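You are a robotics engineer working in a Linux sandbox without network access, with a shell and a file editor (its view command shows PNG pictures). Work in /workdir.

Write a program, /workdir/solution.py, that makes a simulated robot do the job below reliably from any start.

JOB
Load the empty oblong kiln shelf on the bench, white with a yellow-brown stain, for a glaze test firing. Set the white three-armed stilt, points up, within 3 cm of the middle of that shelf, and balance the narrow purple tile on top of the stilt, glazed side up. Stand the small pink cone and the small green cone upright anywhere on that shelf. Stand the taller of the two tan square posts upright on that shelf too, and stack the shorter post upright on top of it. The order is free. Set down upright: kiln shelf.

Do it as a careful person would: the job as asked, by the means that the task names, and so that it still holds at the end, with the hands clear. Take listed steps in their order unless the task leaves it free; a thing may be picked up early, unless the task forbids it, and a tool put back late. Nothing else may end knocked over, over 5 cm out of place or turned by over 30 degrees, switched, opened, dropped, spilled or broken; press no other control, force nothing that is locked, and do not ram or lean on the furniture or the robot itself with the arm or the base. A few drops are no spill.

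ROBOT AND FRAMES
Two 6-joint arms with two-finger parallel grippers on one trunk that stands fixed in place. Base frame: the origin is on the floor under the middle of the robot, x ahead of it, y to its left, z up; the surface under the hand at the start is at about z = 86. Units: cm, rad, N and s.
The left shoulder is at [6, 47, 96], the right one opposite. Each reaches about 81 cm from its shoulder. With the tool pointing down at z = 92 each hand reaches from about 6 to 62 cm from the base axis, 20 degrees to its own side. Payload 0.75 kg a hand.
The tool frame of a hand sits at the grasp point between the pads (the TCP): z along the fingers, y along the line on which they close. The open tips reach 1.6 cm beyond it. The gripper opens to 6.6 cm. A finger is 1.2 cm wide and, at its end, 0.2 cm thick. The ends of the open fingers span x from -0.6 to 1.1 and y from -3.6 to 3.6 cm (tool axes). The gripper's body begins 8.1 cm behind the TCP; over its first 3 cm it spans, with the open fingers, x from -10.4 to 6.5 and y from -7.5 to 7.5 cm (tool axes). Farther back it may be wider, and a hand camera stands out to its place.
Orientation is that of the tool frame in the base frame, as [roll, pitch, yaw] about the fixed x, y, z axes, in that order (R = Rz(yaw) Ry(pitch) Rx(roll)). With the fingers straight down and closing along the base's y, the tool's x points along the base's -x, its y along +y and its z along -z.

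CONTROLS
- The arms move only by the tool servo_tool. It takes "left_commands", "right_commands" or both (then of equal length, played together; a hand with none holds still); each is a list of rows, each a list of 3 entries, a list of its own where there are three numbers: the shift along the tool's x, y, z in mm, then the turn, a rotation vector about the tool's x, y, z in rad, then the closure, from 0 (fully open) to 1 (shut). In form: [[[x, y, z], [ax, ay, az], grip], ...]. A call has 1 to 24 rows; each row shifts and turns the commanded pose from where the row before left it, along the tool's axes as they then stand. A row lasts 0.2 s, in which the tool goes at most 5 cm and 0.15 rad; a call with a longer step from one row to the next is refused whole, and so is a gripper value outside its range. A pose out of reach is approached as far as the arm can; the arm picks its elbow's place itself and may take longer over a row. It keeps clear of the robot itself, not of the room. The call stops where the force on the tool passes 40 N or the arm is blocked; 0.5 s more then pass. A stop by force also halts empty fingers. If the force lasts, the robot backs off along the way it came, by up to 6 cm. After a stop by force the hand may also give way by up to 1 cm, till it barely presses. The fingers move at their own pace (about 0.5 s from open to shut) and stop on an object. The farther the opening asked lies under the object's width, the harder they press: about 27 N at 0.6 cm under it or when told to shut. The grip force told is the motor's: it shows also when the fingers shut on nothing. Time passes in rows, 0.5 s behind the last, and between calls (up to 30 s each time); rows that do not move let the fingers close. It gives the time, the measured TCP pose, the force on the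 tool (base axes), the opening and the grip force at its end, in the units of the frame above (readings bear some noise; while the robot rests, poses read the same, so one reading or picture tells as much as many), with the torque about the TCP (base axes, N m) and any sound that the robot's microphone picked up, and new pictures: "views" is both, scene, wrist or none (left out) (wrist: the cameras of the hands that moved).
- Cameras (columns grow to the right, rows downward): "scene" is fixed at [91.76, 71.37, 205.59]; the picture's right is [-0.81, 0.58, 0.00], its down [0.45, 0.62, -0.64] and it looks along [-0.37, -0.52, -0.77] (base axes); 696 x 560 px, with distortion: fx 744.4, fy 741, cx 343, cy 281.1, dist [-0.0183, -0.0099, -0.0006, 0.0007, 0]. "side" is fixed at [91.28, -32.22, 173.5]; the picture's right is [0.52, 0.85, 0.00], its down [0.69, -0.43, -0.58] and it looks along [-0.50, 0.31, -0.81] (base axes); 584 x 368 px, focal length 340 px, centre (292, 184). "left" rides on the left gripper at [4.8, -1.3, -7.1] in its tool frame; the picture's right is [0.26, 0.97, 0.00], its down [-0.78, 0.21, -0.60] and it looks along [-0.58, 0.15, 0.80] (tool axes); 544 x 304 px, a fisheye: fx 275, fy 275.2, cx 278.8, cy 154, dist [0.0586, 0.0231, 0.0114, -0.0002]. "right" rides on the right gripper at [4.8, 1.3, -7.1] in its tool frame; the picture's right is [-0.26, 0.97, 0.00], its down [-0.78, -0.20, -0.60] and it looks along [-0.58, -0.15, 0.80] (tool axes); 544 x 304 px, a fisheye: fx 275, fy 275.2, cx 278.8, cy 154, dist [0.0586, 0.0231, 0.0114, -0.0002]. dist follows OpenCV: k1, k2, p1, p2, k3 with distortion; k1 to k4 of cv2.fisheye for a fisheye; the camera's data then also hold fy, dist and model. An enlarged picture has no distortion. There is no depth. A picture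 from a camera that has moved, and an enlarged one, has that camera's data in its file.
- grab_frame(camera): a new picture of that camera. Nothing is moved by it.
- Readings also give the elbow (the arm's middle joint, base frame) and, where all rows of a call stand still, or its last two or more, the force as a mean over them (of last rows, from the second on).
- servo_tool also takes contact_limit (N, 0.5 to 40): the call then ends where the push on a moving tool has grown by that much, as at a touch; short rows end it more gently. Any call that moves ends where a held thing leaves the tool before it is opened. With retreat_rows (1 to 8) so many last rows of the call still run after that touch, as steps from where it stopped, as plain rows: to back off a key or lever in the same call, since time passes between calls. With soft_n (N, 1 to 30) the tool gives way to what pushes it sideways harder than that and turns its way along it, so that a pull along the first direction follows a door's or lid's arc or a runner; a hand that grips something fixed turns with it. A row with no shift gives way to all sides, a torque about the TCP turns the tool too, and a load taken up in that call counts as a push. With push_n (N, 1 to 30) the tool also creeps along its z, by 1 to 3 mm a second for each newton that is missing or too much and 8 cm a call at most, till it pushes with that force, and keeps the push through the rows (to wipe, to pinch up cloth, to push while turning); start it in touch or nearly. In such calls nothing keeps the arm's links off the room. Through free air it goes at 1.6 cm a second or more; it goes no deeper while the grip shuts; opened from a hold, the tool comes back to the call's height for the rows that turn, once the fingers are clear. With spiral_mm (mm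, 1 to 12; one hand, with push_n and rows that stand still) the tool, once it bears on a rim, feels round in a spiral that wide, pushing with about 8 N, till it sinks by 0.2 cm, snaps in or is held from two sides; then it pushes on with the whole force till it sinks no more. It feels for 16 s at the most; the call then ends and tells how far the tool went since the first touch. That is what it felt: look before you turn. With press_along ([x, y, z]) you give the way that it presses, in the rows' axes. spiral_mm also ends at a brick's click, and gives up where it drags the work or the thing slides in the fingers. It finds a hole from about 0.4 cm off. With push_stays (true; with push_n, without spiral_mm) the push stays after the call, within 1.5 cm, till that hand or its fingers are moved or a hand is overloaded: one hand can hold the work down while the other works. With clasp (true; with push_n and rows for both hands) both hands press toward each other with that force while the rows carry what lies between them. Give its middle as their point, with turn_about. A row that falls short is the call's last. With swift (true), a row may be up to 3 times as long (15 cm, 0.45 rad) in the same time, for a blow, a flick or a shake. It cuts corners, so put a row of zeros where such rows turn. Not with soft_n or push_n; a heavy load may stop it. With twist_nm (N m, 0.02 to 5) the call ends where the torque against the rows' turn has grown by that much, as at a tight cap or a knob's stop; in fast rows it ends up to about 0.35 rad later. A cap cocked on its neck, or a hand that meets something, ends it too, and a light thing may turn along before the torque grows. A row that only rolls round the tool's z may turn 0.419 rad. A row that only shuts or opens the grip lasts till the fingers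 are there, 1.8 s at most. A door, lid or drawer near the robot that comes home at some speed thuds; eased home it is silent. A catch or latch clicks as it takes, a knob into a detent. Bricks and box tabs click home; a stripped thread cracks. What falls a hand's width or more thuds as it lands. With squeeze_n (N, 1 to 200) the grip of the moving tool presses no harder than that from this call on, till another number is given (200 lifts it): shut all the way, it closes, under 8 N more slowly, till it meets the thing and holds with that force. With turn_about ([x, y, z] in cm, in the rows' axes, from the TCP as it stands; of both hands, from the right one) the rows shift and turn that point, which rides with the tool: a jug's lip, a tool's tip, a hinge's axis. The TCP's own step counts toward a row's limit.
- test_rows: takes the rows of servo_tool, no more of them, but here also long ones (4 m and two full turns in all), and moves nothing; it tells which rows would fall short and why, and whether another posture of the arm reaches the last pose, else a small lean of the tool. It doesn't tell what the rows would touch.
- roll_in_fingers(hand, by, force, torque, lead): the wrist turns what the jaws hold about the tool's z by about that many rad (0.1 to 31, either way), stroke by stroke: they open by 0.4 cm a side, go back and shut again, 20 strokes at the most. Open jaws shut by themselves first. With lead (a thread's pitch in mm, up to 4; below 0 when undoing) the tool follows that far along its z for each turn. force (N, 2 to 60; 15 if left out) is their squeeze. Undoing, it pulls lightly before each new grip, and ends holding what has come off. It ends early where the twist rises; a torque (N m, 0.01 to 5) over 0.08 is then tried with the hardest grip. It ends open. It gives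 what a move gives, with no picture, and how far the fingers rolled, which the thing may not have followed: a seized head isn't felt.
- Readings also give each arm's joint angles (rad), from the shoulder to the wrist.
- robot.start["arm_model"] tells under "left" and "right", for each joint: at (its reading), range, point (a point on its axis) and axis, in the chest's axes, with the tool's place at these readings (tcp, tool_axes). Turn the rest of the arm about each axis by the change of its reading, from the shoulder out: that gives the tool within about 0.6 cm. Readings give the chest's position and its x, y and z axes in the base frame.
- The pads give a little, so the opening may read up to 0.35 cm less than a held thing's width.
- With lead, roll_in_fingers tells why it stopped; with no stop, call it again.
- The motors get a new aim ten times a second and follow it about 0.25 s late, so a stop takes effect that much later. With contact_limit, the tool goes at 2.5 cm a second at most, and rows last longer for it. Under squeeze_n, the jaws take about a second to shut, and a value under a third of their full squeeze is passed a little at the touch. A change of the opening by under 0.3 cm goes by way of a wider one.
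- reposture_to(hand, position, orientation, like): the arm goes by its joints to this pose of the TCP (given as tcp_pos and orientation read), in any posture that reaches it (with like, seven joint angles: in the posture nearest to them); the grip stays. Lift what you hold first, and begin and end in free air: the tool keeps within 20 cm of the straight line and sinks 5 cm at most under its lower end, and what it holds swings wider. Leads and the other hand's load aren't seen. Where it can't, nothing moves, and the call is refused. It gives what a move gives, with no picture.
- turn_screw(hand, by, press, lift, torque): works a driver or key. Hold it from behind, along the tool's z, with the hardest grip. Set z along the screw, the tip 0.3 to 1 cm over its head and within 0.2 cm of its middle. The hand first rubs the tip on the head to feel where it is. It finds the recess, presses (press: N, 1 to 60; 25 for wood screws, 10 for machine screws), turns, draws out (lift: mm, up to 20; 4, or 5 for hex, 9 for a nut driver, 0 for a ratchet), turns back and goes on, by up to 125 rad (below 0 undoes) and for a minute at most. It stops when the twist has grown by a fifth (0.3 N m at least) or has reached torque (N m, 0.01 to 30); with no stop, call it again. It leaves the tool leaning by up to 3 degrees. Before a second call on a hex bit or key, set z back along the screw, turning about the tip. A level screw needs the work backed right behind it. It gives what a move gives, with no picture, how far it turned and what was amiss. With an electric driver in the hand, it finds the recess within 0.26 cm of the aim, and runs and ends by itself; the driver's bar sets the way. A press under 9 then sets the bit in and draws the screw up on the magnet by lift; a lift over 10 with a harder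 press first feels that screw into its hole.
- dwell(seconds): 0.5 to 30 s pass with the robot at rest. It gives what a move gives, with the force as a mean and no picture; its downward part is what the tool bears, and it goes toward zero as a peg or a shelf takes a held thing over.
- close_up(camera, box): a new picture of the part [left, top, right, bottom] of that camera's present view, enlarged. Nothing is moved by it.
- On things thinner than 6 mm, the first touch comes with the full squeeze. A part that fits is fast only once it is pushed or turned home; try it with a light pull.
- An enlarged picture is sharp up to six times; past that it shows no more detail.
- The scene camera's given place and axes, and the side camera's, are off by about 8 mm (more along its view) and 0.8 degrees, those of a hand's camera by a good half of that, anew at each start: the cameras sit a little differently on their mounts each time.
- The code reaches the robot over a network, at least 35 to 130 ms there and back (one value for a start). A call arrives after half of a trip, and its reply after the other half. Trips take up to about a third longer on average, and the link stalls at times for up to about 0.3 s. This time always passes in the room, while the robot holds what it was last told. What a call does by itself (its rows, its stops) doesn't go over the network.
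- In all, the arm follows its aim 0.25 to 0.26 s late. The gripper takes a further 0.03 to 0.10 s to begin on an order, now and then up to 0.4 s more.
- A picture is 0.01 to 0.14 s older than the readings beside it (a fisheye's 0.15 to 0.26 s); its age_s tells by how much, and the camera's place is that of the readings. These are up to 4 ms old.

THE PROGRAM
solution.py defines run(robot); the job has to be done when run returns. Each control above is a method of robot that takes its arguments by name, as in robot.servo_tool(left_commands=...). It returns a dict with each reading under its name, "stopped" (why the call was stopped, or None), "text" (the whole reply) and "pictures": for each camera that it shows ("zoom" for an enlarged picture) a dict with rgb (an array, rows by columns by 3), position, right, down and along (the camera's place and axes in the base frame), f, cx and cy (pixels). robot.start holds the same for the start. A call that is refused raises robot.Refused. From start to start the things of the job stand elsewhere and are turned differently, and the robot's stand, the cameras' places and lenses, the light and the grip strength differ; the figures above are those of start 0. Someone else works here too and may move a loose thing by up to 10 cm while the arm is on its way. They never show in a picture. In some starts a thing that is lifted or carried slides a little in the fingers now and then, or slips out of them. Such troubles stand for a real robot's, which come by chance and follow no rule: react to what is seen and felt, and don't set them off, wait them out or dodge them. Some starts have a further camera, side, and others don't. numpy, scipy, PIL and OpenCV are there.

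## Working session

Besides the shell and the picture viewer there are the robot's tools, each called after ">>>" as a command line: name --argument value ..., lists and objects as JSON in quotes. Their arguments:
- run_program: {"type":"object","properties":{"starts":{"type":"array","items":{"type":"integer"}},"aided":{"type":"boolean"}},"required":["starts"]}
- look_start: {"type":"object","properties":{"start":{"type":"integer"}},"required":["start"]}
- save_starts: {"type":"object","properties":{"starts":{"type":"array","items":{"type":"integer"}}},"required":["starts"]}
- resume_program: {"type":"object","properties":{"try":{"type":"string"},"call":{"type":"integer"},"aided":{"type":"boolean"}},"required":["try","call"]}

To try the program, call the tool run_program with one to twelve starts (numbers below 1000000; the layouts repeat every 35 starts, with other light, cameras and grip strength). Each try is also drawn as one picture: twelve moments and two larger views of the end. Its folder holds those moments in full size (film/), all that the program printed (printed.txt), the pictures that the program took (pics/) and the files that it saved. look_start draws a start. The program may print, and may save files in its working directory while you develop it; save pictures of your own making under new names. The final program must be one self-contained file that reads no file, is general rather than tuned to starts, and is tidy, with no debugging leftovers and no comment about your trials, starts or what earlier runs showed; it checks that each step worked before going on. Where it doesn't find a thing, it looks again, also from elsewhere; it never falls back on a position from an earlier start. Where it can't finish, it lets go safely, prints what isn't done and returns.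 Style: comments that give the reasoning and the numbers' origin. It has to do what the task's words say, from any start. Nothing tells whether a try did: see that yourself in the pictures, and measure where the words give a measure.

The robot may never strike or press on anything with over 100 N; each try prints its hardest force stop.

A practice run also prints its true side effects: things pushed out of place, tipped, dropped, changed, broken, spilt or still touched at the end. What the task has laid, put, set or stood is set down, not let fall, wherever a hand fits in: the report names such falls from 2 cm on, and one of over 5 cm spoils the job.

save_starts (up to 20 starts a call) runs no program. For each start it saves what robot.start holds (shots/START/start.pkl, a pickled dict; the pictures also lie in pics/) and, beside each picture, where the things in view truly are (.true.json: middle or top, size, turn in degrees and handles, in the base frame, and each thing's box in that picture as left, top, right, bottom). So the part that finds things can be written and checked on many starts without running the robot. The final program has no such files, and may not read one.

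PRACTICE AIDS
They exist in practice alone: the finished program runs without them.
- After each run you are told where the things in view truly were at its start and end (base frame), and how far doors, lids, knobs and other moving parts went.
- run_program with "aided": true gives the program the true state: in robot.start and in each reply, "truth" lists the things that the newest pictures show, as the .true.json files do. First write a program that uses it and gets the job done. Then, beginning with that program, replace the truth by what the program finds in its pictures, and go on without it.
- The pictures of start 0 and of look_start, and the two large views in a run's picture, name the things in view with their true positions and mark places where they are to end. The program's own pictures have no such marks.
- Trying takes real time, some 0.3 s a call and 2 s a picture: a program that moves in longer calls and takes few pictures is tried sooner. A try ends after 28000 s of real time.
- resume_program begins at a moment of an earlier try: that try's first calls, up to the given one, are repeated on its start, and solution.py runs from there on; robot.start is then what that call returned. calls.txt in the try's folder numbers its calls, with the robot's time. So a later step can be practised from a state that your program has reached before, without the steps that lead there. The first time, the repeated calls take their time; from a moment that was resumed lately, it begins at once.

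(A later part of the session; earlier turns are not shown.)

```bash
cd /workdir; sed -n '/PLAN stilt/,/PLAN pink/p' runs/025_start2554/log.txt | grep -v "sync" | cut -c1-185
```

```text
  88.6 PLAN stilt 1.8 1s left (30.83 8.28 86.00 y11) -> (51.61 7.90 88.20 y135) lean 20 at [2.1  0.   0.36] c44
  92.0   gap 3.6 -> 3.61 c45
 105.3   look left v009 c50 was off [-0.21  0.44  0.07] [-0.08  0.41  0.19] deg sd 0.02 
 105.3    check stilt True q0.90 s0.90 [ 0.01  0.04 -0.  ] [-0.    0.    0.02] 
 105.3   move left [33.85  8.92 91.86] first None miss [ 0.23 -0.25 -0.03] 0.8 deg calls 0 lead [0. 0. 0. 0. 0. 0.]
 108.6   move left [33.21  8.79 88.14] first [ 0.08 -0.13  0.05] miss [ 0.08 -0.13  0.05] 0.3 deg calls 1 lead [0. 0. 0. 0. 0. 0.]
 109.4   look left v010 c53 was off [0.03 0.03 0.04] [-0.05  0.11  0.11] deg sd 0.01 
 109.4    check stilt True q0.93 s0.70 [-0.01 -0.02 -0.  ] [0.  0.  0.2] 
 112.7   move left [32.89  8.72 86.36] first [ 0.05 -0.12 -0.  ] miss [ 0.05 -0.12 -0.  ] 0.5 deg calls 1 lead [0. 0. 0. 0. 0. 0.]
 114.1   gap 0 -> 1.08 c55
 116.3       TRUTH stilt [31.5  7.  89.4] y-109.0 t1 foot 88.2
 116.3   move left [32.84  8.84 88.67] first [ 0.08 -0.11  0.16] miss [ 0.08 -0.11  0.16] 0.4 deg calls 1 lead [0. 0. 0. 0. 0. 0.]
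 117.1   look left v011 c58 was off [ 0.01  0.03 -0.  ] [-0.04 -0.05  0.06] deg sd 0.02 
 117.1   scene v012 c59 [32.79  8.65 88.54]
 117.1    in hand 0.88/0.10 0.94/0.47 u 0.72/0.13 0.66/0.51 n104 [-0.04 -0.15 -0.25] [-1.24 -1.55  1.34] gap 1.08 (30.79 8.29 88.48 y11 t2.2)
 117.1    check tall post True q1.00 s0.35 [-0.14  0.21  0.  ] [ 0.   -0.    0.39] 
 117.1  replan stilt 1.4 1s left False -> (51.61 7.90 88.20 y150) lean 18 at [ 2.03 -0.01  0.11] c59
 126.5       TRUTH stilt [35.1  6.7 91.4] y-87.0 t1 foot 90.1
 126.5   follow left 11.0 miss [ 0.01 -0.14  0.13] q [ 0.77  0.59  1.2   0.31  1.46 -1.88]
 127.3   look left v013 c62 was off [-0.07 -0.08 -0.07] [-0.24  0.18 -0.07] deg sd 0.02 
 127.3   scene v014 c63 [35.78  9.09 90.44]
 127.3    in hand 0.79/0.12 0.00/0.00 u 0.79/0.12 0.00/0.00 n104 [ 0.  0. -0.] [0. 0. 0.] gap 1.08 (34.06 8.01 90.38 y32 t1.9)
 134.8       TRUTH stilt [37.6  6.7 92.7] y-72.0 t1 foot 91.4
 134.8   follow left 11.0 miss [-0.04 -0.1   0.08] q [ 0.73  0.56  1.2   0.32  1.41 -1.66]
 135.5   look left v015 c66 was off [-0.07 -0.08  0.32] [ 0.15 -1.14 -0.28] deg sd 0.02 
 135.5   scene v016 c67 [37.81  9.5  92.04]
 135.5    in hand 0.90/0.15 0.94/0.22 u 0.83/0.12 0.42/0.18 n104 [-0.07  0.11  0.34] [-4.43  1.18 -2.32] gap 1.08 (36.49 7.72 91.61 y51 t5.2)
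 144.9       TRUTH stilt [42.8  7.1 91.4] y-42.0 t6 foot 89.8
 148.7       TRUTH stilt [48.1  7.1 91.5] y-7.0 t6 foot 89.9
 152.7       TRUTH stilt [53.2  7.3 91.5] y27.0 t6 foot 89.9
 152.7   follow left 11.0 miss [ 0.   -0.11 -0.07] q [0.7  0.65 1.08 0.04 1.07 0.1 ]
 153.5   look left v017 c72 was off [ 0.13 -1.   -0.32] [0.24 0.42 0.5 ] deg sd 0.03 
 153.5   scene v018 c73 [49.82  8.09 90.72]
 153.5    in hand 0.50/0.14 0.91/0.44 u 0.81/0.14 0.25/0.44 n104 [0.25 0.1  0.03] [1.79 6.44 1.65] gap 1.08 (51.51 7.19 89.92 y148 t7.1)
 161.1       TRUTH stilt [53.1  8.1 92. ] y29.0 t7 foot 90.3
 161.1   move left [49.81  8.77 91.06] first [ 0.03 -0.07  0.15] miss [ 0.03 -0.07  0.15] 0.2 deg calls 1 lead [0. 0. 0. 0. 0. 0.]
 163.3       TRUTH stilt [53.1  8.1 90.4] y29.0 t7 foot 88.7
 163.3   move left [49.81  8.77 89.26] first [ 0.12 -0.07 -0.09] miss [ 0.12 -0.07 -0.09] 0.5 deg calls 1 lead [0. 0. 0. 0. 0. 0.]
 165.3       TRUTH stilt [53.1  8.1 89.7] y29.0 t7 foot 88.1
 165.3   move left [49.81  8.77 88.7 ] first [ 0.07 -0.06  0.  ] miss [ 0.07 -0.06  0.  ] 0.1 deg calls 1 lead [0. 0. 0. 0. 0. 0.]
 167.2       TRUTH stilt [53.1  8.  89.4] y29.0 t0 foot 88.2
 167.2   gap 3.6 -> 3.6 c77
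 170.2   move left [48.75  9.65 94.2 ] first [-0.06 -0.05  0.03] miss [-0.06 -0.05  0.03] 0.2 deg calls 1 lead [0. 0. 0. 0. 0. 0.]
 171.0   look left v019 c80 was off [-0.27  0.09  0.31] [0.63 0.38 1.24] deg sd 0.02 
 171.0    check stilt True q0.89 s0.96 [-0.06  0.11  0.  ] [ 0.   -0.    0.66] 
 182.3   scene v020 c84
 182.3   scene v021 c85 [51.55  8.01 90.2 ]
 182.3    check stilt True q0.88 s1.00 [ 0.08  0.44 -0.  ] [-0.   0.  -1.4] 
 182.3   scene v022 c86 [ 24.59 -22.75  88.  ]
 182.3    check pink cone True q0.97 s1.00 [0. 0. 0.] [0. 0. 0.] 
 182.3 PLAN tile 3.9 1s left (29.32 -5.31 86.00 y70) -> (52.11 8.72 89.37 y119) lean 20 at [4.8  0.   0.36] c86
 185.7   gap 4.3 -> 4.28 c87
 195.5   look left v023 c91 was off [ 0.01  1.39 -0.43] [-1.37 -0.02 -0.78] deg sd 0.03 
 195.5    check tile True q0.96 s1.00 [ 0.08  0.02 -0.  ] [-0.    0.    0.83] 
 198.3   move left [31.25  0.18 91.86] first [-0.07 -0.08 -0.09] miss [-0.07 -0.08 -0.09] 0.2 deg calls 1 lead [0. 0. 0. 0. 0. 0.]
 200.5   move left [31.04 -0.44 88.14] first [-0.   -0.16 -0.06] miss [-0.   -0.16 -0.06] 0.2 deg calls 1 lead [0. 0. 0. 0. 0. 0.]
 201.3   look left v024 c95 was off [-0.04 -0.02  0.  ] [ 0.71 -0.29 -0.07] deg sd 0.02 
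 201.3    check tile True q0.94 s1.00 [-0.04 -0.   -0.  ] [ 0.   0.  -0.3] 
 206.6   move left [30.93 -0.75 86.36] first [-0.02 -0.17 -0.1 ] miss [ 0.06 -0.02  0.02] 0.2 deg calls 2 lead [ 0.  1.  2.  6. -8. -4.]
 208.0   gap 0 -> 1.83 c98
 210.2       TRUTH tile [30.2 -6.2 88.7] y-110.0 t0 foot 88.2
 210.2   move left [30.86 -0.73 88.65] first [0.05 0.11 0.15] miss [0.05 0.11 0.15] 0.3 deg calls 1 lead [ 0.  1.  1.  3. -4. -2.]
 211.0   look left v025 c101 was off [-0.01  0.01  0.01] [ 0.05 -0.05 -0.  ] deg sd 0.02 
 211.0   scene v026 c102 [30.91 -1.03 88.58]
 211.0    in hand 0.97/0.39 0.78/0.21 u 0.21/0.40 0.97/0.21 n56 [ 0.08 -0.08  0.02] [1.45 0.35 0.21] gap 1.83 (29.29 -5.47 88.18 y70 t1.6)
 211.0  replan tile 2.2 0s left False -> (52.11 8.72 89.37 y119) lean 20 at [ 4.73 -0.01  0.39] c102
 216.9       TRUTH tile [36.5 -2.6 90.9] y-97.0 t0 foot 90.4
 216.9   follow left 11.0 miss [ 0.01 -0.03  0.21] q [ 0.87  0.55  1.28  0.28  1.1  -0.93]
 217.7   look left v027 c105 was off [-0.12 -0.27  0.02] [-0.09 -0.74 -0.96] deg sd 0.02 
 217.7       TRUTH tile [36.6 -2.6 91.1] y-97.0 t0 foot 90.5
 217.7   scene v028 c106 [36.09  2.72 90.81]
 217.7    in hand 0.97/0.39 0.77/0.19 u 0.97/0.39 0.77/0.19 n56 [ 0. -0. -0.] [0. 0. 0.] gap 1.83 (35.46 -1.97 90.41 y83 t0.9)
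 224.4       TRUTH tile [48.2  4.9 92.2] y-71.0 t0 foot 91.7
 224.4   follow left 11.0 miss [-0.06 -0.1  -0.1 ] q [ 0.68  0.52  1.27  0.2   1.06 -0.65]
 225.2   look left v029 c109 was off [ 0.12  0.09 -0.11] [0.14 0.62 0.64] deg sd 0.01 
 225.2       TRUTH tile [48.3  4.9 92.4] y-71.0 t0 foot 91.8
 225.2   scene v030 c110 [45.74 10.11 92.12]
 225.2    in hand 0.93/0.41 0.65/0.22 u 0.97/0.41 0.49/0.27 n56 [ 0.03 -0.05 -0.07] [-1.97  0.42  0.25] gap 1.83 (47.23 5.68 91.73 y109 t1.1)
 225.2    check stilt True q0.78 s0.56 [ 0.   0.1 -0. ] [-0.    0.   -0.06] 
 230.8       TRUTH tile [50.1  6.  93.6] y-68.0 t1 foot 92.9
 230.8   follow left 11.0 miss [ 0.   -0.02 -0.1 ] q [ 0.64  0.53  1.21  0.21  1.11 -0.62]
 231.6   look left v031 c113 was off [-0.03 -0.03  0.01] [-0.03 -0.04 -0.02] deg sd 0.01 
 231.6   scene v032 c114 [47.34 11.07 93.34]
 231.6    in hand 0.91/0.41 0.71/0.30 u 0.93/0.41 0.55/0.27 n56 [-0.02  0.03  0.08] [-0.13 -0.02 -0.07] gap 1.83 (49.12 6.69 92.94 y113)
 237.6       TRUTH tile [53.3  8.1 93.2] y-61.0 t1 foot 92.6
 237.6   follow left 11.0 miss [-0.07 -0.16 -0.16] q [ 0.6   0.56  1.18  0.18  1.09 -0.54]
 238.3   look left v033 c117 was off [-0.06 -0.6   0.22] [0.49 0.44 1.07] deg sd 0.02 
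 238.3   scene v034 c118 [49.97 12.47 93.25]
 238.3    in hand 0.90/0.43 0.69/0.46 u 0.91/0.41 0.35/0.43 n56 [-0.14  0.13  0.47] [ 2.49 -1.18 -0.68] gap 1.83 (52.54 8.15 92.52 y120 t2.9)
 238.3    check stilt True q0.68 s0.31 [ 0.03 -0.45  0.67] [-16.51  -3.57   1.73] 
 245.8       TRUTH tile [52.9  9.  93.5] y-59.0 t16 foot 90.9
 245.8   move left [49.38 12.98 92.42] first [ 0.05 -0.17  0.12] miss [ 0.05 -0.17  0.12] 0.5 deg calls 1 lead [ 0.  0.  0.  0. -0. -0.]
 247.8       TRUTH tile [53.1  9.  92.3] y-59.0 t16 foot 89.7
 249.1       TRUTH tile [52.9  8.8 92.2] y-59.0 t16 foot 89.5
 249.1   move left [49.38 12.98 90.92] first [-0.09 -0.25 -0.15] miss [0.07 0.03 0.02] 0.2 deg calls 2 lead [  1.   4.  -0.   9.  -1. -10.]
 249.8   look left v035 c123 was off [ 0.12 -0.51 -0.18] [-0.47 -0.55 -0.62] deg sd 0.02 
 249.8   scene v036 c124 [49.53 12.42 90.71]
 249.8    in hand 0.90/0.43 0.88/0.56 u 0.90/0.43 0.39/0.56 n56 [ 0.01 -0.01 -0.03] [-0.43  1.06 -0.4 ] gap 1.79 (52.17 8.16 91.33 y121 t16.6)
 254.4       TRUTH tile [52.9  9.2 92.1] y-59.0 t17 foot 89.4
 255.6       TRUTH tile [52.8  9.3 92.3] y-59.0 t17 foot 89.6
 255.6   move left [49.4  12.96 90.9 ] first None miss [ 0.02 -0.02  0.02] 0.3 deg calls 2 lead [ 2. -1.  1.  6. -2. -5.]
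 257.4       TRUTH tile [52.8  9.3 91.4] y-59.0 t17 foot 88.7
 257.4   move left [49.4  12.96 89.8 ] first [ 0.02 -0.08 -0.13] miss [ 0.02 -0.08 -0.13] 0.4 deg calls 1 lead [ 1. -1.  1.  3. -1. -2.]
 258.6       TRUTH tile [52.8  9.4 90.9] y-59.0 t17 foot 88.2
 259.8       TRUTH tile [53.   9.3 90.9] y-59.0 t17 foot 88.2
 261.0   move left [49.4  12.96 89.24] first None miss [-0.13  0.03 -0.21] 0.6 deg calls 3 lead [ 3.  6.  3.  8. -7. -3.]
 263.3       TRUTH tile [53.4  9.8 89.8] y-61.0 t8 foot 88.2
 263.3   gap 4.3 -> 4.29 c131
 266.5       TRUTH tile [52.9 10.3 89.7] y-61.0 t7 foot 88.2
 266.5   move left [48.64 14.77 95.52] first [-0.05  0.08  0.12] miss [-0.05  0.08  0.12] 0.2 deg calls 1 lead [ 2.  3.  1.  4. -4. -1.]
 267.3   look left v037 c134 was off [-0.12  0.54  0.3 ] [0.27 0.48 0.46] deg sd 0.02 
 267.3    check tile True q0.72 s1.00 [-0.06  1.38  0.29] [ 3.42 -0.33  1.22] 
 267.3 TROUBLE the tile is not where it was c134
 272.7       TRUTH tile [52.5 10.9 89.6] y-62.0 t7 foot 88.2
 272.7   move left [ 47.8   17.14 102.  ] first [0.02 0.   0.13] miss [0.02 0.   0.13] 0.2 deg calls 1 lead [ 1.  1.  1.  2. -2. -1.]
 280.0   scene v038 c138
 280.0   scene v039 c139 [52.   10.09 92.17]
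 280.0    search tile (51.02 11.24 88.20 y115) 1.6s
 280.0    check tile True q0.38 s0.99 [-0.97  1.15 -1.97] [-3.4   0.52 -7.63] 
 280.0   scene v040 c140 [51.66  8.1  90.87]
 280.0    check stilt True q0.48 s0.93 [-0.    0.33 -0.67] [16.52  3.53 -1.97] 
 280.0   scene v041 c141 [ 24.59 -22.75  88.  ]
 280.0    check pink cone True q0.97 s1.00 [0. 0. 0.] [0. 0. 0.] 
 280.0 PLAN tile 3.5 0s left (51.02 11.24 88.20 y115) -> (51.65 7.88 89.37 y179) lean 20 at [4.8  0.   0.36] c141
 280.0   gap 4.3 -> 4.29 c141
 293.2   look left v042 c145 was off [-0.07 -0.68 -0.06] [ 0.81 -0.08  1.32] deg sd 0.02 
 293.2    search stilt False 15.4s
 293.2    check stilt False q0.50 s0.72 [0. 0. 0.] [0. 0. 0.] 
 293.2    check tile True q0.84 s0.87 [ 0.31 -0.09  0.  ] [-0.   -0.    5.44] 
 313.6   move left [48.45 16.15 94.06] first [ 0.13 -0.08  0.11] miss [ 0.13 -0.08  0.11] 0.5 deg calls 1 lead [ 0.  0.  0.  0. -0. -0.]
 315.8   move left [48.78 15.58 90.34] first [ 0.2  -0.01 -0.05] miss [ 0.2  -0.01 -0.05] 0.2 deg calls 1 lead [ 0.  0.  0.  0. -0. -0.]
 316.6   look left v043 c149 was off [ 0.09 -0.16 -0.19] [-0.81 -0.37 -1.31] deg sd 0.02 
 316.6    check tile True q0.82 s0.86 [ 0.21 -0.41  0.  ] [0.   0.   0.08] 
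 316.6    check stilt True q0.66 s0.59 [ 0.72 -1.45 -0.39] [ -5.6    7.42 -19.24] 
 316.6 TROUBLE the stilt is not where it was c149
 322.6   move left [48.18 16.53 97.16] first [ 0.04 -0.05  0.11] miss [ 0.04 -0.05  0.11] 0.2 deg calls 1 lead [ 0.  0.  0.  0. -0. -0.]
 330.0   scene v044 c153
 330.0   scene v045 c154 [51.54 10.74 90.2 ]
 330.0    check tile True q0.95 s0.96 [-0.5   0.48 -0.  ] [ 0.   -0.   -5.49] 
 330.0   scene v046 c155 [52.37  6.98 89.81]
 330.0    search stilt False 3.6s
 330.0    check stilt False q0.30 s0.67 [0. 0. 0.] [0. 0. 0.] LOST
 330.0   scene v047 c156 [ 24.59 -22.75  88.  ]
 330.0    check pink cone True q0.97 s1.00 [0. 0. 0.] [0. 0. 0.] 
 330.0    search stilt False 1.5s
 330.0    search stilt False 3.0s
 341.7   gap 6.6 -> 6.58 c157
 349.9   look left v048 c161 was off [ 0.06  0.02 -0.26] [ 0.05 -0.47  0.06] deg sd 0.03 
 349.9    search stilt (51.95 7.51 88.85 y-68 t176.1) 17.9s
 349.9 HUNTED stilt True
 378.8 PLAN stilt inf 1s
 378.8 PLAN pink cone 0.9 1s right (24.59 -22.75 86.00 y65) -> (43.66 -10.98 88.20 y45) lean 10 at [0.   0.   0.28] c164
 450.1 PLAN stilt inf 1s
 450.1 PLAN green cone 2.1 0s right (34.89 -23.34 86.00 y122) -> (57.64 -11.67 88.20 y30) lean 28 at [0.   0.   0.43] c205
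 450.1   gap 5.0 -> 4.99 c205
 466.2   look right v062 c209 NOT LOCATED 
 466.2    check green cone True q1.00 s1.00 [ 0.02 -0.47 -0.5 ] [ 0.04  0.68 -0.15] 
 470.1   move right [ 36.04 -25.56  94.15] first None miss [ 0.08  0.02 -0.04] 0.2 deg calls 1 lead [ 0.  1.  0.  0. -0. -0.]
 473.1   move right [ 35.15 -24.18  87.67] first [0.05 0.04 0.04] miss [0.05 0.04 0.04] 0.1 deg calls 1 lead [ 0.  0.  0.  0. -0. -0.]
 473.9   look right v063 c213 was off [-0.04  0.6   0.34] [0.08 0.68 0.27] deg sd 0.01 
 473.9    check green cone True q0.99 s1.00 [-0.13  0.67  0.37] [ 0.68  0.41 -0.17] 
 477.7   move right [ 34.78 -23.15  86.29] first [ 0.1  -0.02 -0.02] miss [ 0.1  -0.02 -0.02] 0.3 deg calls 1 lead [ 0.  0.  0.  0. -0. -0.]
 479.1   gap 0 -> 2.5 c215
 481.3       TRUTH green cone [ 35.4 -24.8  89.4] y121.0 t0 foot 88.3
 481.3   move right [ 34.68 -23.13  88.62] first [ 0.07 -0.07  0.1 ] miss [ 0.07 -0.07  0.1 ] 0.5 deg calls 1 lead [ 0.  0.  0.  0. -0. -0.]
 482.1   look right v064 c218 was off [ 0.03  0.05 -0.03] [-0.62  0.01 -0.19] deg sd 0.02 
 482.1   scene v065 c219 [ 34.63 -23.    88.56]
 482.1    in hand 0.97/0.65 0.98/0.70 u 0.77/0.68 0.47/0.82 n4 [ 0.13  0.13 -0.43] [-0.55  1.3  -1.63] gap 2.5 (34.80 -23.36 88.43 y123)
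 482.1  replan green cone 1.3 0s right False -> (57.64 -11.67 88.20 y30) lean 30 at [ 0.4  -0.06  0.14] c219
 486.8       TRUTH green cone [ 40.9 -22.   91.5] y99.0 t0 foot 90.4
 486.8   follow right 11.0 miss [ 0.09 -0.07  0.04] q [ 0.41  0.25  1.81  0.53  1.04 -1.62]
 487.6   look right v066 c222 was off [-0.   -0.22  0.05] [0.13 0.03 0.34] deg sd 0.02 
 487.6   scene v067 c223 [ 40.14 -20.27  90.68]
 487.6    in hand 0.96/0.58 0.88/0.80 u 0.96/0.58 0.88/0.80 n24 [-0.  0.  0.] [0. 0. 0.] gap 2.5 (40.16 -20.67 90.54 y101)
 493.6       TRUTH green cone [ 47.8 -18.5  92.8] y72.0 t0 foot 91.7
 493.6   follow right 11.0 miss [-0.15 -0.18 -0.19] q [ 0.48  0.33  1.63  0.44  0.86 -1.06]
 494.4   look right v068 c226 was off [-0.11 -0.25  0.02] [-0.36 -0.09 -0.4 ] deg sd 0.01 
 494.4   scene v069 c227 [ 47.   -16.93  92.02]
 494.4    in hand 0.93/0.67 0.91/0.85 u 0.94/0.62 0.29/0.85 n24 [-0.05 -0.14  0.13] [1.71 3.5  2.95] gap 2.49 (46.98 -17.23 91.82 y70 t3.4)
 494.4    check pink cone True q0.98 s0.46 [0.04 0.07 0.  ] [ 0.   -0.   -0.16] 
 501.8       TRUTH green cone [ 58.5 -13.1  91.5] y32.0 t3 foot 90.3
 501.8   follow right 11.0 miss [ 0.08 -0.14 -0.19] q [ 0.6   0.63  1.2  -0.08  0.73  0.04]
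 502.6   look right v070 c230 was off [ 0.47 -0.55 -0.63] [ 0.46 -0.69  0.59] deg sd 0.02 
 502.6   scene v071 c231 [ 58.31 -11.8   90.3 ]
 502.6    in hand 0.78/0.58 0.94/0.69 u 0.91/0.63 0.38/0.72 n24 [ 0.19  0.15 -0.44] [-1.93 -3.19 -2.31] gap 2.49 (57.71 -12.10 90.33 y34 t3.9)
 507.5       TRUTH green cone [ 58.5 -12.6  91.8] y28.0 t1 foot 90.7
 507.5   move right [ 58.26 -11.42  90.43] first [ 0.06 -0.06 -0.17] miss [ 0.06 -0.06 -0.17] 0.3 deg calls 1 lead [ 0.  0.  0.  0. -0. -0.]
 509.7       TRUTH green cone [ 58.5 -12.7  90. ] y28.0 t1 foot 88.9
 510.9       TRUTH green cone [ 58.4 -12.6  89.8] y28.0 t1 foot 88.7
 510.9   move right [ 58.26 -11.42  88.63] first [-0.03  0.08 -0.2 ] miss [ 0.11 -0.06  0.07] 0.1 deg calls 2 lead [ 1.  3. -1. -1. -0. -0.]
 512.1       TRUTH green cone [ 58.4 -12.6  89.3] y28.0 t1 foot 88.2
 512.1   move right [ 58.26 -11.42  88.07] first None miss [ 0.07 -0.01 -0.02] 0.1 deg calls 1 lead [ 1.  3. -1. -1. -0. -0.]
 513.6   gap 5.0 -> 4.99 c236
 517.6   move right [ 56.13 -12.55  96.85] first [ 0.06 -0.09  0.03] miss [ 0.06 -0.09  0.03] 0.3 deg calls 1 lead [ 0.  2. -0. -0. -0. -0.]
 518.4   look right v072 c239 was off [-0.02 -0.02 -0.39] [ 0.1  -0.35 -0.04] deg sd 0.02 
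 518.4    check green cone True q1.00 s1.00 [ 0.47  0.2  -0.71] [ 0.65 -2.04 -0.56] 
 528.9   scene v073 c242
 528.9   scene v074 c243 [51.95  7.51 90.85]
 528.9    search stilt False 3.5s
 528.9    check stilt False q0.45 s0.65 [0. 0. 0.] [0. 0. 0.] 
 528.9   scene v075 c244 [ 58.11 -11.47  89.49]
 528.9    check green cone True q0.65 s1.00 [-0.54  0.01  0.71] [-0.64  2.04 -0.23] 
 528.9 PLAN stilt inf 2s
 528.9 PLAN tall post 1.0 1s left (27.29 19.65 86.00 y58) -> (43.92 29.31 88.20 y60) lean 10 at [0.   0.   6.15] c244
 528.9   gap 6.6 -> 6.58 c244
 543.7   look left v076 c248 was off [0.02 0.69 0.26] [0.07 0.08 0.16] deg sd 0.02 
 543.7    check tall post True q0.84 s1.00 [ 0.06 -0.12 -0.  ] [-0.   -0.   -4.08] 
 548.2   move left [26.89 19.87 98.65] first [ 0.11 -0.2  -0.11] miss [ 0.11 -0.2  -0.11] 0.4 deg calls 1 lead [ 0.  0.  0.  0. -0. -0.]
 552.0   move left [27.22 19.63 93.94] first [ 0.12 -0.27 -0.11] miss [-0.05 -0.04  0.03] 0.1 deg calls 2 lead [ 0.  8. -3.  2. -3.  2.]
 552.8   look left v077 c253 was off [-0.19 -0.01  0.43] [-0.26  0.67 -0.56] deg sd 0.02 
 552.8    check tall post True q0.97 s0.96 [-0.1  -0.06  0.19] [-0.09  0.07  2.48] 
 558.7   move left [27.26 19.48 92.34] first [ 0.19 -0.14 -0.04] miss [ 0.03 -0.06  0.06] 0.4 deg calls 2 lead [ 1.  8. -3. -4. -4.  8.]
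 560.1   gap 0 -> 4.17 c256
 562.3       TRUTH tall post [28.4 19.1 93.2] y-123.0 t1 foot 88.1
 562.3   move left [27.23 19.54 94.58] first [ 0.05 -0.13  0.18] miss [ 0.05 -0.13  0.18] 0.5 deg calls 1 lead [ 0.  4. -2. -2. -2.  4.]
 563.1   look left v078 c259 was off [ 0.22 -0.02 -0.43] [ 0.36 -0.5   0.64] deg sd 0.02 
 563.1   scene v079 c260 [27.47 19.63 94.02]
 563.1    in hand 0.97/0.70 0.82/0.66 u 0.88/0.68 0.62/0.65 n74 [ 0.04  0.04 -0.01] [-0.15  0.66 -0.47] gap 4.17 (27.45 19.74 87.94 y58 t1.1)
 563.1  replan tall post 1.0 1s left False -> (43.92 29.31 88.20 y60) lean 10 at [-0.01  0.01  6.08] c260
 570.9       TRUTH tall post [36.8 24.  95.9] y-122.0 t0 foot 90.8
 570.9   follow left 11.0 miss [ 0.04 -0.14 -0.09] q [ 0.66  0.01  1.82 -0.04  1.14  0.09]
 571.7   look left v080 c263 was off [ 0.04 -0.06  0.01] [-0.05 -0.05 -0.05] deg sd 0.02 
 571.7   scene v081 c264 [35.74 24.54 96.74]
 571.7    in hand 0.98/0.70 0.83/0.51 u 0.99/0.70 0.68/0.51 n74 [-0.02  0.    0.02] [ 0.08 -0.05  0.24] gap 4.17 (35.77 24.57 90.64 y58)
 578.8       TRUTH tall post [45.  28.9 95.5] y-121.0 t0 foot 90.4
 578.8   follow left 11.0 miss [ 0.07 -0.08 -0.18] q [ 0.43  0.15  1.64 -0.    1.18 -0.12]
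 579.5   look left v082 c267 was off [-0.    0.17  0.04] [-0.71 -0.09 -0.35] deg sd 0.04 
 579.5   scene v083 c268 [43.87 29.43 96.85]
 579.5    in hand 0.92/0.72 0.87/0.49 u 0.70/0.71 1.00/0.47 n74 [ 0.04 -0.02  0.39] [-0.09  0.39 -0.08] gap 4.17 (43.87 29.40 90.35 y60)
 579.5   move left [43.86 29.35 96.99] first None miss [-0.01 -0.08  0.15] 0.6 deg calls 0 lead [ 0.  1. -0. -0. -1.  1.]
 586.2       TRUTH tall post [44.9 28.8 94.1] y-121.0 t0 foot 88.9
 587.4       TRUTH tall post [44.9 28.8 93.9] y-121.0 t0 foot 88.8
 587.4   move left [43.86 29.35 95.19] first [ 0.13 -0.07 -0.15] miss [ 0.11 -0.07 -0.01] 0.1 deg calls 2 lead [ 0.  2.  2. -1. -9.  2.]
 588.6       TRUTH tall post [45.  28.8 93.3] y-120.0 t0 foot 88.2
 588.6   move left [43.86 29.35 94.63] first None miss [ 0.06 -0.02  0.02] 0.1 deg calls 1 lead [ 0.  2.  2. -1. -9.  2.]
 590.5   gap 6.6 -> 6.57 c272
 593.6   move left [ 43.3   29.67 100.85] first [0.07 0.04 0.13] miss [0.07 0.04 0.13] 0.2 deg calls 1 lead [ 0.  1.  1. -0. -4.  1.]
 594.5   look left v084 c275 was off [-0.   -0.04 -0.04] [ 0.07 -0.03 -0.06] deg sd 0.03 
 594.5    check tall post True q0.97 s1.00 [-0.11  0.01 -0.  ] [ 0.   -0.   -0.06] 
 603.3   scene v085 c278
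 603.3   scene v086 c279 [51.95  7.51 90.85]
 603.3    search stilt False 3.5s
 603.3    check stilt False q0.47 s0.65 [0. 0. 0.] [0. 0. 0.] 
 603.3 PLAN stilt inf 2s
 603.3 PLAN short post 2.0 17s left (27.77 42.27 86.00 y78) -> (43.81 29.32 98.35 y60) lean 0 at [0.   0.   2.52] c279
 627.6   gap 6.2 -> 6.17 c280
 631.4       TRUTH short post [29.1 42.1 88.6] y-102.0 t0 foot 86.0
 632.2       TRUTH short post [30.6 50.9 88.5] y-105.0 t0 foot 86.0
 632.2   look left v087 c283 was off [ 0.   -0.04  0.19] [0.01 0.04 0.12] deg sd 0.04 
 632.2    search short post (29.27 51.27 86.00 y74) 0.3s
 632.2    check short post True q0.00 s1.00 [ 1.5   9.01 -0.  ] [-0.  -0.  -3.4] 
 632.2 TROUBLE the short post is not where it was c283
 637.5   move left [ 27.65  42.39 101.28] first [ 0.06 -0.15  0.02] miss [ 0.06 -0.15  0.02] 0.3 deg calls 1 lead [ 0.  0.  0. -0. -0.  0.]
 642.9   scene v088 c287
 642.9   scene v089 c288 [51.95  7.51 90.85]
 642.9    search stilt False 3.4s
 642.9    check stilt False q0.51 s0.65 [0. 0. 0.] [0. 0. 0.] 
 642.9 PLAN stilt inf 2s
 642.9 PLAN short post 5.2 15s left (29.27 51.27 86.00 y74) -> (43.81 29.32 98.35 y60) lean 0 at [0.   0.   2.52] c288
 642.9   gap 6.2 -> 6.17 c288
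 668.6   look left v090 c291 was off [-0.04  0.12  0.05] [-0.03  0.02  0.07] deg sd 0.10 
 668.6    check short post True q1.00 s1.00 [-0.06  0.04 -0.  ] [ 0.   -0.   -0.54] 
 668.6   move left [29.21 51.31 94.01] first None miss [ 0.17 -0.24 -0.06] 0.5 deg calls 0 lead [ 0.  0.  0. -0. -0.  0.]
 672.1   move left [29.21 51.31 90.31] first [ 0.12 -0.18 -0.11] miss [ 0.12 -0.18 -0.11] 0.3 deg calls 1 lead [ 0.  0.  0. -0. -0.  0.]
 672.9   look left v091 c294 was off [-0.01  0.06  0.04] [-0.13  0.17 -0.04] deg sd 0.10 
 672.9    check short post True q0.98 s1.00 [-0.04  0.02  0.  ] [ 0.  -0.   0.1] 
 677.5   move left [29.16 51.33 88.51] first [ 0.17 -0.09 -0.14] miss [ 0.09 -0.06  0.03] 0.1 deg calls 2 lead [ 2.  3.  1.  2. -9.  2.]
 678.9   gap 0 -> 3.72 c297
 681.1       TRUTH short post [30.5 50.9 90.8] y-106.0 t0 foot 88.3
 681.1   move left [29.07 51.39 90.78] first [ 0.03 -0.03  0.06] miss [ 0.03 -0.03  0.06] 0.3 deg calls 1 lead [ 1.  1.  1.  1. -5.  1.]
 681.9   look left v092 c300 was off [-0.07  0.04 -0.01] [-0.22 -0.12  0.43] deg sd 0.13 
 681.9    in hand 0.99/0.81 u 0.95/0.72 n2 [ 0.03  0.05 -0.06] [-0.55 -0.68 -0.48] gap 3.72 (29.16 51.42 88.37 y75)
 681.9  replan short post 2.2 4s left False -> (43.81 29.32 98.35 y60) lean -1 at [-0.02  0.07  2.42] c300
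 690.0       TRUTH short post [32.4 49.5 92. ] y-107.0 t0 foot 89.5
 690.0   follow left 11.0 miss [ 0.07 -0.21 -0.06] q [-0.08 -0.19  2.21 -0.02  1.14 -0.41]
 690.7   look left v093 c303 was off [-0.06 -0.04  0.12] [ 0.44 -0.29  0.31] deg sd 0.10 
 690.7   scene v094 c304 [31.01 49.98 92.02]
 690.7    in hand 0.98/0.81 0.75/0.22 u 0.98/0.81 0.75/0.22 n54 [-0.  0. -0.] [0. 0. 0.] gap 3.72 (31.10 49.99 89.60 y73)
 697.1       TRUTH short post [45.6 43.7 92.6] y-114.0 t2 foot 90.0
 697.1   follow left 11.0 miss [ 0.17 -0.15 -0.09] q [ 0.09  0.21  1.69 -0.01  1.27 -0.36]
 697.9   look left v095 c307 was off [ 0.06 -0.12 -0.04] [ 0.17  0.08 -0.25] deg sd 0.07 
 697.9   scene v096 c308 [44.26 44.21 92.96]
 697.9    in hand 0.99/0.74 0.00/0.00 u 0.62/0.79 0.00/0.00 n4 [-0.02 -0.01  0.44] [ 0.15  1.46 -0.23] gap 3.71 (44.28 44.21 90.10 y67 t1.6)
 703.3       TRUTH short post [ 46.7  32.9 104.4] y-120.0 t1 foot 101.8
 703.3   follow left 11.0 miss [0.08 0.01 0.08] q [ 0.34  0.26  1.21 -0.    1.67 -0.2 ]
 704.1   look left v097 c311 was off [-0.44  0.37 -0.03] [-1.05 -1.07 -0.1 ] deg sd 0.07 
 704.1   scene v098 c312 [ 45.26  33.69 104.75]
 704.1    in hand 0.94/0.75 0.41/0.44 u 0.87/0.75 0.40/0.44 n54 [-0.   -0.07 -0.03] [1.9  0.19 0.04] gap 3.71 (45.26 33.48 101.92 y61 t2.5)
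 704.1    check tall post True q0.90 s0.87 [-0.03  0.1   0.  ] [-0.   -0.    0.29] 
 709.8       TRUTH short post [ 45.   28.7 104. ] y-121.0 t2 foot 101.4
 709.8   follow left 11.0 miss [ 0.19 -0.1  -0.05] q [ 0.46  0.26  1.22 -0.05  1.66 -0.1 ]
 710.6   look left v099 c315 was off [-0.33  0.1  -0.05] [-0.2  -1.03  0.08] deg sd 0.06 
 710.6   scene v100 c316 [ 43.61  29.48 104.34]
 710.6    in hand 0.82/0.75 0.26/0.53 u 0.82/0.75 0.26/0.53 n54 [ 0. -0.  0.] [0. 0. 0.] gap 3.71 (43.65 29.40 101.51 y60)
 710.6    check tall post True q0.86 s0.77 [-0.04  0.   -0.  ] [-0.   -0.    0.22] 
 710.6   move left [ 43.68  29.53 104.28] first None miss [ 0.07  0.05 -0.06] 0.7 deg calls 0 lead [ 0.  0.  0.  0. -0.  0.]
 716.5       TRUTH short post [ 44.9  28.9 102.3] y-121.0 t2 foot 99.7
 717.7       TRUTH short post [ 45.   28.7 102.5] y-120.0 t2 foot 99.9
 717.7   move left [ 43.68  29.53 102.78] first [ 0.12 -0.17  0.13] miss [ 0.08  0.04 -0.06] 0.1 deg calls 2 lead [ 1.  0. -2. -0. -2.  8.]
 718.5   look left v101 c320 was off [ 0.08 -0.04 -0.15] [0.19 0.3  0.07] deg sd 0.05 
 718.5       TRUTH short post [ 45.   28.7 102.7] y-120.0 t2 foot 100.1
 718.5   scene v102 c321 [ 43.75  29.32 102.81]
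 718.5    in hand 0.75/0.81 0.44/0.54 u 0.87/0.75 0.22/0.53 n54 [-0.04 -0.02 -0.05] [ 0.49 -1.65 -3.74] gap 3.71 (43.88 29.15 100.03 y64 t1.3)
 718.5    check tall post True q0.95 s0.67 [ 0.1  -0.06 -0.  ] [ 0.   -0.    1.06] 
 724.5       TRUTH short post [ 45.   28.9 102.7] y-123.0 t3 foot 100.0
 725.7       TRUTH short post [ 45.1  28.9 102.5] y-123.0 t2 foot 99.9
 725.7   move left [ 43.75  29.5  102.73] first [ 0.1  -0.03 -0.2 ] miss [-0.   -0.03 -0.02] 0.2 deg calls 2 lead [-0.  4. -1.  1. -3.  4.]
 727.5       TRUTH short post [ 44.9  28.9 101.5] y-123.0 t3 foot 98.8
 727.5   move left [ 43.75  29.5  101.63] first [ 0.13 -0.06 -0.02] miss [ 0.13 -0.06 -0.02] 0.6 deg calls 1 lead [-0.  2. -1.  1. -1.  2.]
 729.2       TRUTH short post [ 44.9  28.9 101.1] y-123.0 t2 foot 98.4
 730.4       TRUTH short post [ 45.1  28.8 101.1] y-123.0 t2 foot 98.4
 731.6   move left [ 43.75  29.5  101.07] first [ 0.18 -0.08 -0.2 ] miss [-0.04  0.03 -0.19] 0.3 deg calls 3 lead [ 1.  8. -3. -3. -3.  7.]
 733.9       TRUTH short post [ 45.1  28.9 100.9] y-124.0 t0 foot 98.4
 733.9   gap 6.2 -> 6.21 c328
 736.9   move left [ 43.76  29.36 106.76] first [-0.03 -0.05  0.01] miss [-0.03 -0.05  0.01] 0.1 deg calls 1 lead [ 1.  4. -2. -2. -2.  4.]
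 737.7   look left v103 c331 was off [-0.18 -0.13 -0.04] [ 0.35 -0.39 -0.05] deg sd 0.04 
 737.7    check short post True q0.66 s0.89 [-0.06 -0.07 -0.  ] [-0.    0.    5.79] 
 746.4   scene v104 c334
 746.4   scene v105 c335 [ 43.77  29.3  100.35]
 746.4    search short post (43.95 29.09 98.35 y56) 0.4s
 746.4    check short post True q0.54 s0.85 [ 0.18 -0.21 -0.  ] [  0.     0.   -11.06] 
 746.4   scene v106 c336 [51.95  7.51 90.85]
 746.4    search stilt False 3.2s
 746.4    check stilt False q0.49 s0.64 [0. 0. 0.] [0. 0. 0.] 
 746.4 PLAN stilt inf 2s
 746.4 END shelf (51.61 7.90 86.00 y87) stilt(51.95 7.51 88.85 y-68 t176.1) tile(51.04 11.22 88.20 y115) pink cone(43.73 -10.76 88.20 y50) green cone(57.58 -11.46 88.20 y29) tall post(4
```

```bash
cd /workdir; grep "PLAN\|replan\|TROUBLE" runs/025_start2739/log.txt | cut -c1-170
```

```text
  77.6 PLAN stilt 9.1 2s right (36.73 -12.57 86.00 y-5) -> (73.01 -16.95 88.20 y-105) lean 56 at [-1.05  1.82  0.57] c41
 108.5  replan stilt 6.7 1s right False -> (73.01 -16.95 88.20 y-105) lean 57 at [-1.26  2.21  1.38] c60
 173.0 PLAN tile 6.7 0s right (33.73 -29.66 86.00 y157) -> (72.43 -15.66 89.37 y46) lean 41 at [-4.8   0.    0.51] c79
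 203.0  replan tile 3.9 0s right False -> (72.43 -15.66 89.37 y46) lean 41 at [-4.75  0.02  0.45] c96
 263.8 PLAN pink cone 1.2 1s right (28.74 -18.98 86.00 y-52) -> (59.63 -30.31 88.20 y-75) lean 10 at [0.   0.   0.28] c132
 287.7  replan pink cone 1.3 0s right False -> (59.63 -30.31 88.20 y-75) lean 7 at [0.02 0.02 0.14] c146
 327.8 PLAN green cone 3.6 0s right (30.27 -44.23 86.00 y9) -> (72.22 -36.43 88.20 y-75) lean 35 at [0.   0.   0.48] c168
 351.6  replan green cone 2.5 0s right False -> (72.22 -36.43 88.20 y-75) lean 34 at [ 0.01 -0.01  0.38] c181
 406.2 PLAN tall post 4.8 3s right (36.75 -0.33 86.00 y44) -> (68.22 -28.65 88.20 y15) lean 35 at [0.   0.   6.15] c213
 426.9 TROUBLE the tall post is not where it was c222
 442.4 PLAN tall post 5.3 3s right (36.80 -0.40 86.00 y43) -> (67.45 -30.22 88.20 y15) lean 28 at [0.   0.   6.15] c228
 471.2  replan tall post 5.0 7s right False -> (67.45 -30.22 88.20 y15) lean 28 at [ 0.   -0.01  6.11] c243
 533.2 PLAN short post 5.2 3s right (35.55 13.07 86.00 y43) -> (67.48 -30.28 98.35 y15) lean 41 at [0.   0.   2.52] c269
 566.4  replan short post 4.2 1s right False -> (67.48 -30.28 98.35 y15) lean 42 at [ 0.13 -0.06  2.38] c286
 633.2 PLAN short post 4.3 8s right (67.81 -30.29 98.39 y15 t1.1) -> (43.30 -28.00 86.00 y90) lean 41 at [0.   0.   2.52] c319
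 670.4  replan short post 3.5 10s right False -> (43.30 -28.00 86.00 y-60) lean 44 at [ 0.09 -0.05  2.41] c337
 727.5 PLAN short post 4.2 7s right (43.47 -28.07 86.00 y-59) -> (67.47 -30.27 98.35 y15) lean 41 at [0.   0.   2.52] c357
 760.8  replan short post 3.1 1s right False -> (67.47 -30.27 98.35 y15) lean 41 at [ 0.11 -0.04  2.4 ] c373
 833.9 PLAN short post 4.4 9s right (67.89 -30.27 98.25 y14) -> (43.30 -28.00 86.00 y90) lean 41 at [0.   0.   2.52] c409
 872.6  replan short post 3.5 11s right False -> (43.30 -28.00 86.00 y-60) lean 44 at [ 0.06 -0.06  2.39] c428
 939.7 PLAN short post 4.2 9s right (43.59 -28.17 86.00 y-59) -> (67.47 -30.27 98.35 y15) lean 41 at [0.   0.   2.52] c454
 974.9  replan short post 3.2 1s right False -> (67.47 -30.27 98.35 y15) lean 41 at [0.23 0.01 2.28] c471
1048.3 PLAN short post 4.4 9s right (67.89 -30.30 98.40 y15 t0.9) -> (43.30 -28.00 86.00 y90) lean 41 at [0.   0.   2.52] c507
1081.0  replan short post 3.5 11s right False -> (43.30 -28.00 86.00 y120) lean 44 at [ 0.16 -0.07  2.4 ] c520
1147.2 PLAN short post 4.2 8s right (43.31 -27.90 86.00 y119) -> (67.47 -30.27 98.35 y-165) lean 41 at [0.   0.   2.52] c545
1181.4  replan short post 3.1 1s right False -> (67.47 -30.27 98.35 y-165) lean 41 at [-0.23  0.06  2.46] c561
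1258.8 PLAN short post 4.4 9s right (68.03 -30.18 98.24 y-165) -> (43.30 -28.00 86.00 y-90) lean 41 at [0.   0.   2.52] c597
1298.2  replan short post 3.6 11s right False -> (43.30 -28.00 86.00 y120) lean 45 at [-0.12  0.08  2.42] c615
1366.8 PLAN short post 4.2 8s right (43.56 -28.14 86.00 y121) -> (67.47 -30.27 98.35 y-165) lean 41 at [0.   0.   2.52] c640
1400.5  replan short post 3.1 1s right False -> (67.47 -30.27 98.35 y-165) lean 41 at [-0.22  0.05  2.54] c656
1481.0 PLAN short post 4.4 8s right (68.07 -30.29 98.24 y-166) -> (43.30 -28.00 86.00 y-90) lean 41 at [0.   0.   2.52] c692
1516.0  replan short post 2.4 0s right False -> (67.53 -30.27 98.38 y-165 t2.2) lean 44 at [-0.14  0.07  2.41] c706
```

```bash
cd /workdir; head -32 runs/025_start2554/log.txt | cut -c1-330; cat dev/show.py; ls runs/025_start2554 | tr '\n' ' ' | cut -c1-200; ls runs/025_start2554/pics | head -30 | tr '\n' ' '
```

```text
   0.0       TRUTH stilt [31.6  7.  87.2] y-109.0 t0 foot 86.0
   0.0       TRUTH tile [30.2 -6.1 86.5] y-110.0 t0 foot 86.0
   0.0       TRUTH pink cone [ 25.2 -24.   87.1] y66.0 t0 foot 86.0
   0.0       TRUTH green cone [ 35.5 -24.8  87.1] y121.0 t0 foot 86.0
   0.0       TRUTH tall post [28.5 19.  91.1] y-124.0 t0 foot 86.0
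   0.0       TRUTH short post [29.1 41.9 88.5] y-103.0 t0 foot 86.0
   0.0       TRUTH shelf [52.6  7.4 87.1] y87.0 t0 foot 86.0
   0.9   sync left c1 [ -0. -18.  -5.   1.  -2.   0.]
  11.5   sync right c5 [  0. -18.  -4.   1.   1.   0.]
  21.4    search tall post (27.43 19.44 86.00 y58) 0.6s
  21.4    search short post (27.77 42.27 86.00 y78) 0.4s
  21.4    search stilt (30.83 8.28 86.00 y11) 0.9s
  21.4    search tile (29.32 -5.31 86.00 y70) 0.5s
  21.4    search pink cone (24.59 -22.75 86.00 y65) 1.6s
  21.4    search green cone (34.89 -23.50 86.00 y121) 0.5s
  21.4 map 11s shelf (51.66 8.74 86.00 y87) tall post(27.43 19.44 86.00 y58) short post(27.77 42.27 86.00 y78) stilt(30.83 8.28 86.00 y11) tile(29.32 -5.31 86.00 y70) pink cone(24.59 -22.75 86.00 y65) green cone(34.89 -23.50 86.00 y121)
  21.4   gap 6.6 -> 6.59 c18
  40.3   look left v001 c22 was off [-1.35  0.38 -0.25] [-0.77  0.07  1.52] deg sd 0.02 
  46.3   look left v002 c25 was off [ 0.28  0.29 -0.24] [0.35 0.06 0.45] deg sd 0.02 
  51.5   look left v003 c28 was off [ 0.16 -0.49  0.25] [-0.3   0.35 -0.57] deg sd 0.02 
  60.9   gap 6.6 -> 6.61 c30
  67.9   look right v004 c34 was off [-0.9   1.36 -0.66] [ 2.55  1.55 -1.11] deg sd 0.03 
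  73.9   look right v005 c37 was off [ 0.42 -0.92  0.2 ] [ 0.03  0.1  -0.5 ] deg sd 0.02 
  79.2   look right v006 c40 was off [-0.17  0.48  0.15] [0.3  0.44 0.8 ] deg sd 0.02 
  88.6   scene v007 c43
  88.6   scene v008 c44 [ 24.59 -22.75  88.  ]
  88.6    check pink cone True q0.97 s1.00 [0. 0. 0.] [0. 0. 0.] 
  88.6 PLAN stilt 1.8 1s left (30.83 8.28 86.00 y11) -> (51.61 7.90 88.20 y135) lean 20 at [2.1  0.   0.36] c44
  92.0   gap 3.6 -> 3.61 c45
 105.3   look left v009 c50 was off [-0.21  0.44  0.07] [-0.08  0.41  0.19] deg sd 0.02 
 105.3    check stilt True q0.90 s0.90 [ 0.01  0.04 -0.  ] [-0.    0.    0.02] 
 105.3   move left [33.85  8.92 91.86] first None miss [ 0.23 -0.25 -0.03] 0.8 deg calls 0 lead [0. 0. 0. 0. 0. 0.]
from devu import *
ims=[overlay(sys.argv[1],int(n)) for n in sys.argv[2:]]
ims=[cv2.resize(i,(480,int(480*i.shape[0]/i.shape[1])),interpolation=cv2.INTER_AREA) if len(ims)>2 else i for i in ims]
h=max(i.shape[0] for i in ims); w=max(i.shape[1] for i in ims)
save(sheet([np.pad(i,((0,h-i.shape[0]),(0,w-i.shape[1]),(0,0))) for i in ims],min(3,len(ims))))
calls.txt film film.png joints.pkl log.txt pics printed.txt solution.py v001.pkl v002.pkl v003.pkl v004.pkl v005.pkl v006.pkl v007.pkl v008.pkl v009.pkl v010.pkl v011.pkl v012.pkl v013.pkl v014.pkl v0
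000_left.json 000_left.png 000_right.json 000_right.png 000_scene.json 000_scene.png 000_side.json 000_side.png 012_scene.json 012_scene.png 013_zoom.json 013_zoom.png 014_zoom.json 014_zoom.png 015_zoom.json 015_zoom.png 016_zoom.json 016_zoom.png 017_zoom.json 017_zoom.png 018_zoom.json 018_zoom.png 019_zoom.json 019_zoom.png 020_zoom.json 020_zoom.png 021_zoom.json 021_zoom.png 026_zoom.json 026_zoom.png 
```

```bash
cd /workdir; sed -n '/ 566.4  replan/,/ 633.2 PLAN/p' runs/025_start2739/log.txt | grep -v "sync\|  move\|follow" | cut -c1-185
```

```text
 566.4  replan short post 4.2 1s right False -> (67.48 -30.28 98.35 y15) lean 42 at [ 0.13 -0.06  2.38] c286
 574.9       TRUTH short post [45.7 -1.  90.8] y34.0 t1 foot 88.3
 578.6       TRUTH short post [ 55.3 -14.1  92.9] y25.0 t1 foot 90.3
 579.4   look right v084 c290 was off [-0.09 -0.08  0.07] [0.1  0.06 0.06] deg sd 0.01 
 579.4       TRUTH short post [ 55.4 -14.1  93.1] y25.0 t1 foot 90.5
 579.4   scene v085 c291 [ 55.77 -14.27  92.92]
 579.4    in hand 0.74/0.72 0.96/0.60 u 0.74/0.72 0.96/0.60 n54 [ 0. -0.  0.] [0. 0. 0.] gap 3.75 (55.61 -14.30 90.55 y26)
 588.2       TRUTH short post [ 63.4 -25.3 104.3] y17.0 t1 foot 101.7
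 589.0   look right v086 c294 was off [-0.01 -0.02  0.11] [-0.03 -0.02 -0.01] deg sd 0.03 
 589.0   scene v087 c295 [ 64.01 -25.45 104.33]
 589.0    in hand 0.93/0.73 0.99/0.61 u 0.79/0.73 0.79/0.63 n4 [ 0.06 -0.03  0.04] [-0.36 -0.35  1.2 ] gap 3.75 (63.85 -25.44 101.88 y18 t0.8)
 589.0    check tile True q1.00 s0.97 [ 0.  0. -0.] [-0.   0.   0.1] 
 589.0    check tall post True q0.95 s0.71 [ 0.04 -0.03  0.  ] [ 0.    0.   -0.01] 
 593.6       TRUTH short post [ 67.2 -30.3 103.8] y15.0 t1 foot 101.3
 594.4   look right v088 c298 was off [-0.03 -0.01  0.01] [ 0.    0.02 -0.01] deg sd 0.02 
 594.4   scene v089 c299 [ 67.83 -30.48 103.87]
 594.4    in hand 0.96/0.70 0.95/0.62 u 0.92/0.69 0.94/0.61 n4 [-0.01 -0.02  0.02] [-0.15 -0.25  0.41] gap 3.75 (67.71 -30.49 101.40 y15)
 594.4    check green cone True q0.89 s0.95 [-0.  0.  0.] [-0.    0.   -0.45] 
 594.4    check tall post True q0.93 s0.44 [ 0.07  0.05 -0.  ] [-0.    0.    0.92] 
 599.3       TRUTH short post [ 67.3 -30.2 102.3] y16.0 t0 foot 99.7
 600.4       TRUTH short post [ 67.2 -30.  102.2] y16.0 t1 foot 99.6
 601.6       TRUTH short post [ 67.3 -30.2 102.3] y16.0 t1 foot 99.7
 602.8       TRUTH short post [ 67.2 -30.1 102.6] y16.0 t1 foot 100.0
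 603.5   look right v090 c305 was off [ 0.02 -0.02 -0.04] [ 0.02 -0.02  0.  ] deg sd 0.02 
 603.5   scene v091 c306 [ 67.74 -30.23 102.57]
 603.5    in hand 0.93/0.74 0.98/0.60 u 0.94/0.71 0.84/0.62 n54 [ 0.04  0.02 -0.08] [ 0.11  0.51 -0.25] gap 3.75 (67.51 -30.29 100.14 y16)
 603.5    check green cone True q0.93 s1.00 [-0.01  0.01  0.  ] [ 0.   -0.    0.37] 
 603.5    check tall post True q0.99 s0.39 [-1.02 -0.06 -0.06] [-0.38  5.49 -0.07] 
 610.9       TRUTH short post [ 67.5 -30.2 102.5] y16.0 t4 foot 99.8
 612.0       TRUTH short post [ 67.4 -30.1 102.2] y16.0 t5 foot 99.5
 613.8       TRUTH short post [ 67.5 -30.  101.3] y16.0 t4 foot 98.5
 615.8       TRUTH short post [ 67.8 -29.9 101. ] y15.0 t2 foot 98.4
 616.9       TRUTH short post [ 67.4 -30.1 101. ] y15.0 t3 foot 98.4
 619.5   gap 6.2 -> 6.22 c313
 623.2   look right v092 c316 was off [-0.01 -0.    0.02] [ 0.01  0.05 -0.02] deg sd 0.02 
 623.2    check short post True q0.98 s0.97 [ 0.27 -0.04  0.15] [-0.78  0.73 -0.44] 
 623.2    check green cone True q0.93 s1.00 [ 0.01 -0.01  0.  ] [-0.    0.   -0.04] 
 633.2   scene v093 c319
 633.2 PLAN short post 4.3 8s right (67.81 -30.29 98.39 y15 t1.1) -> (43.30 -28.00 86.00 y90) lean 41 at [0.   0.   2.52] c319
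```

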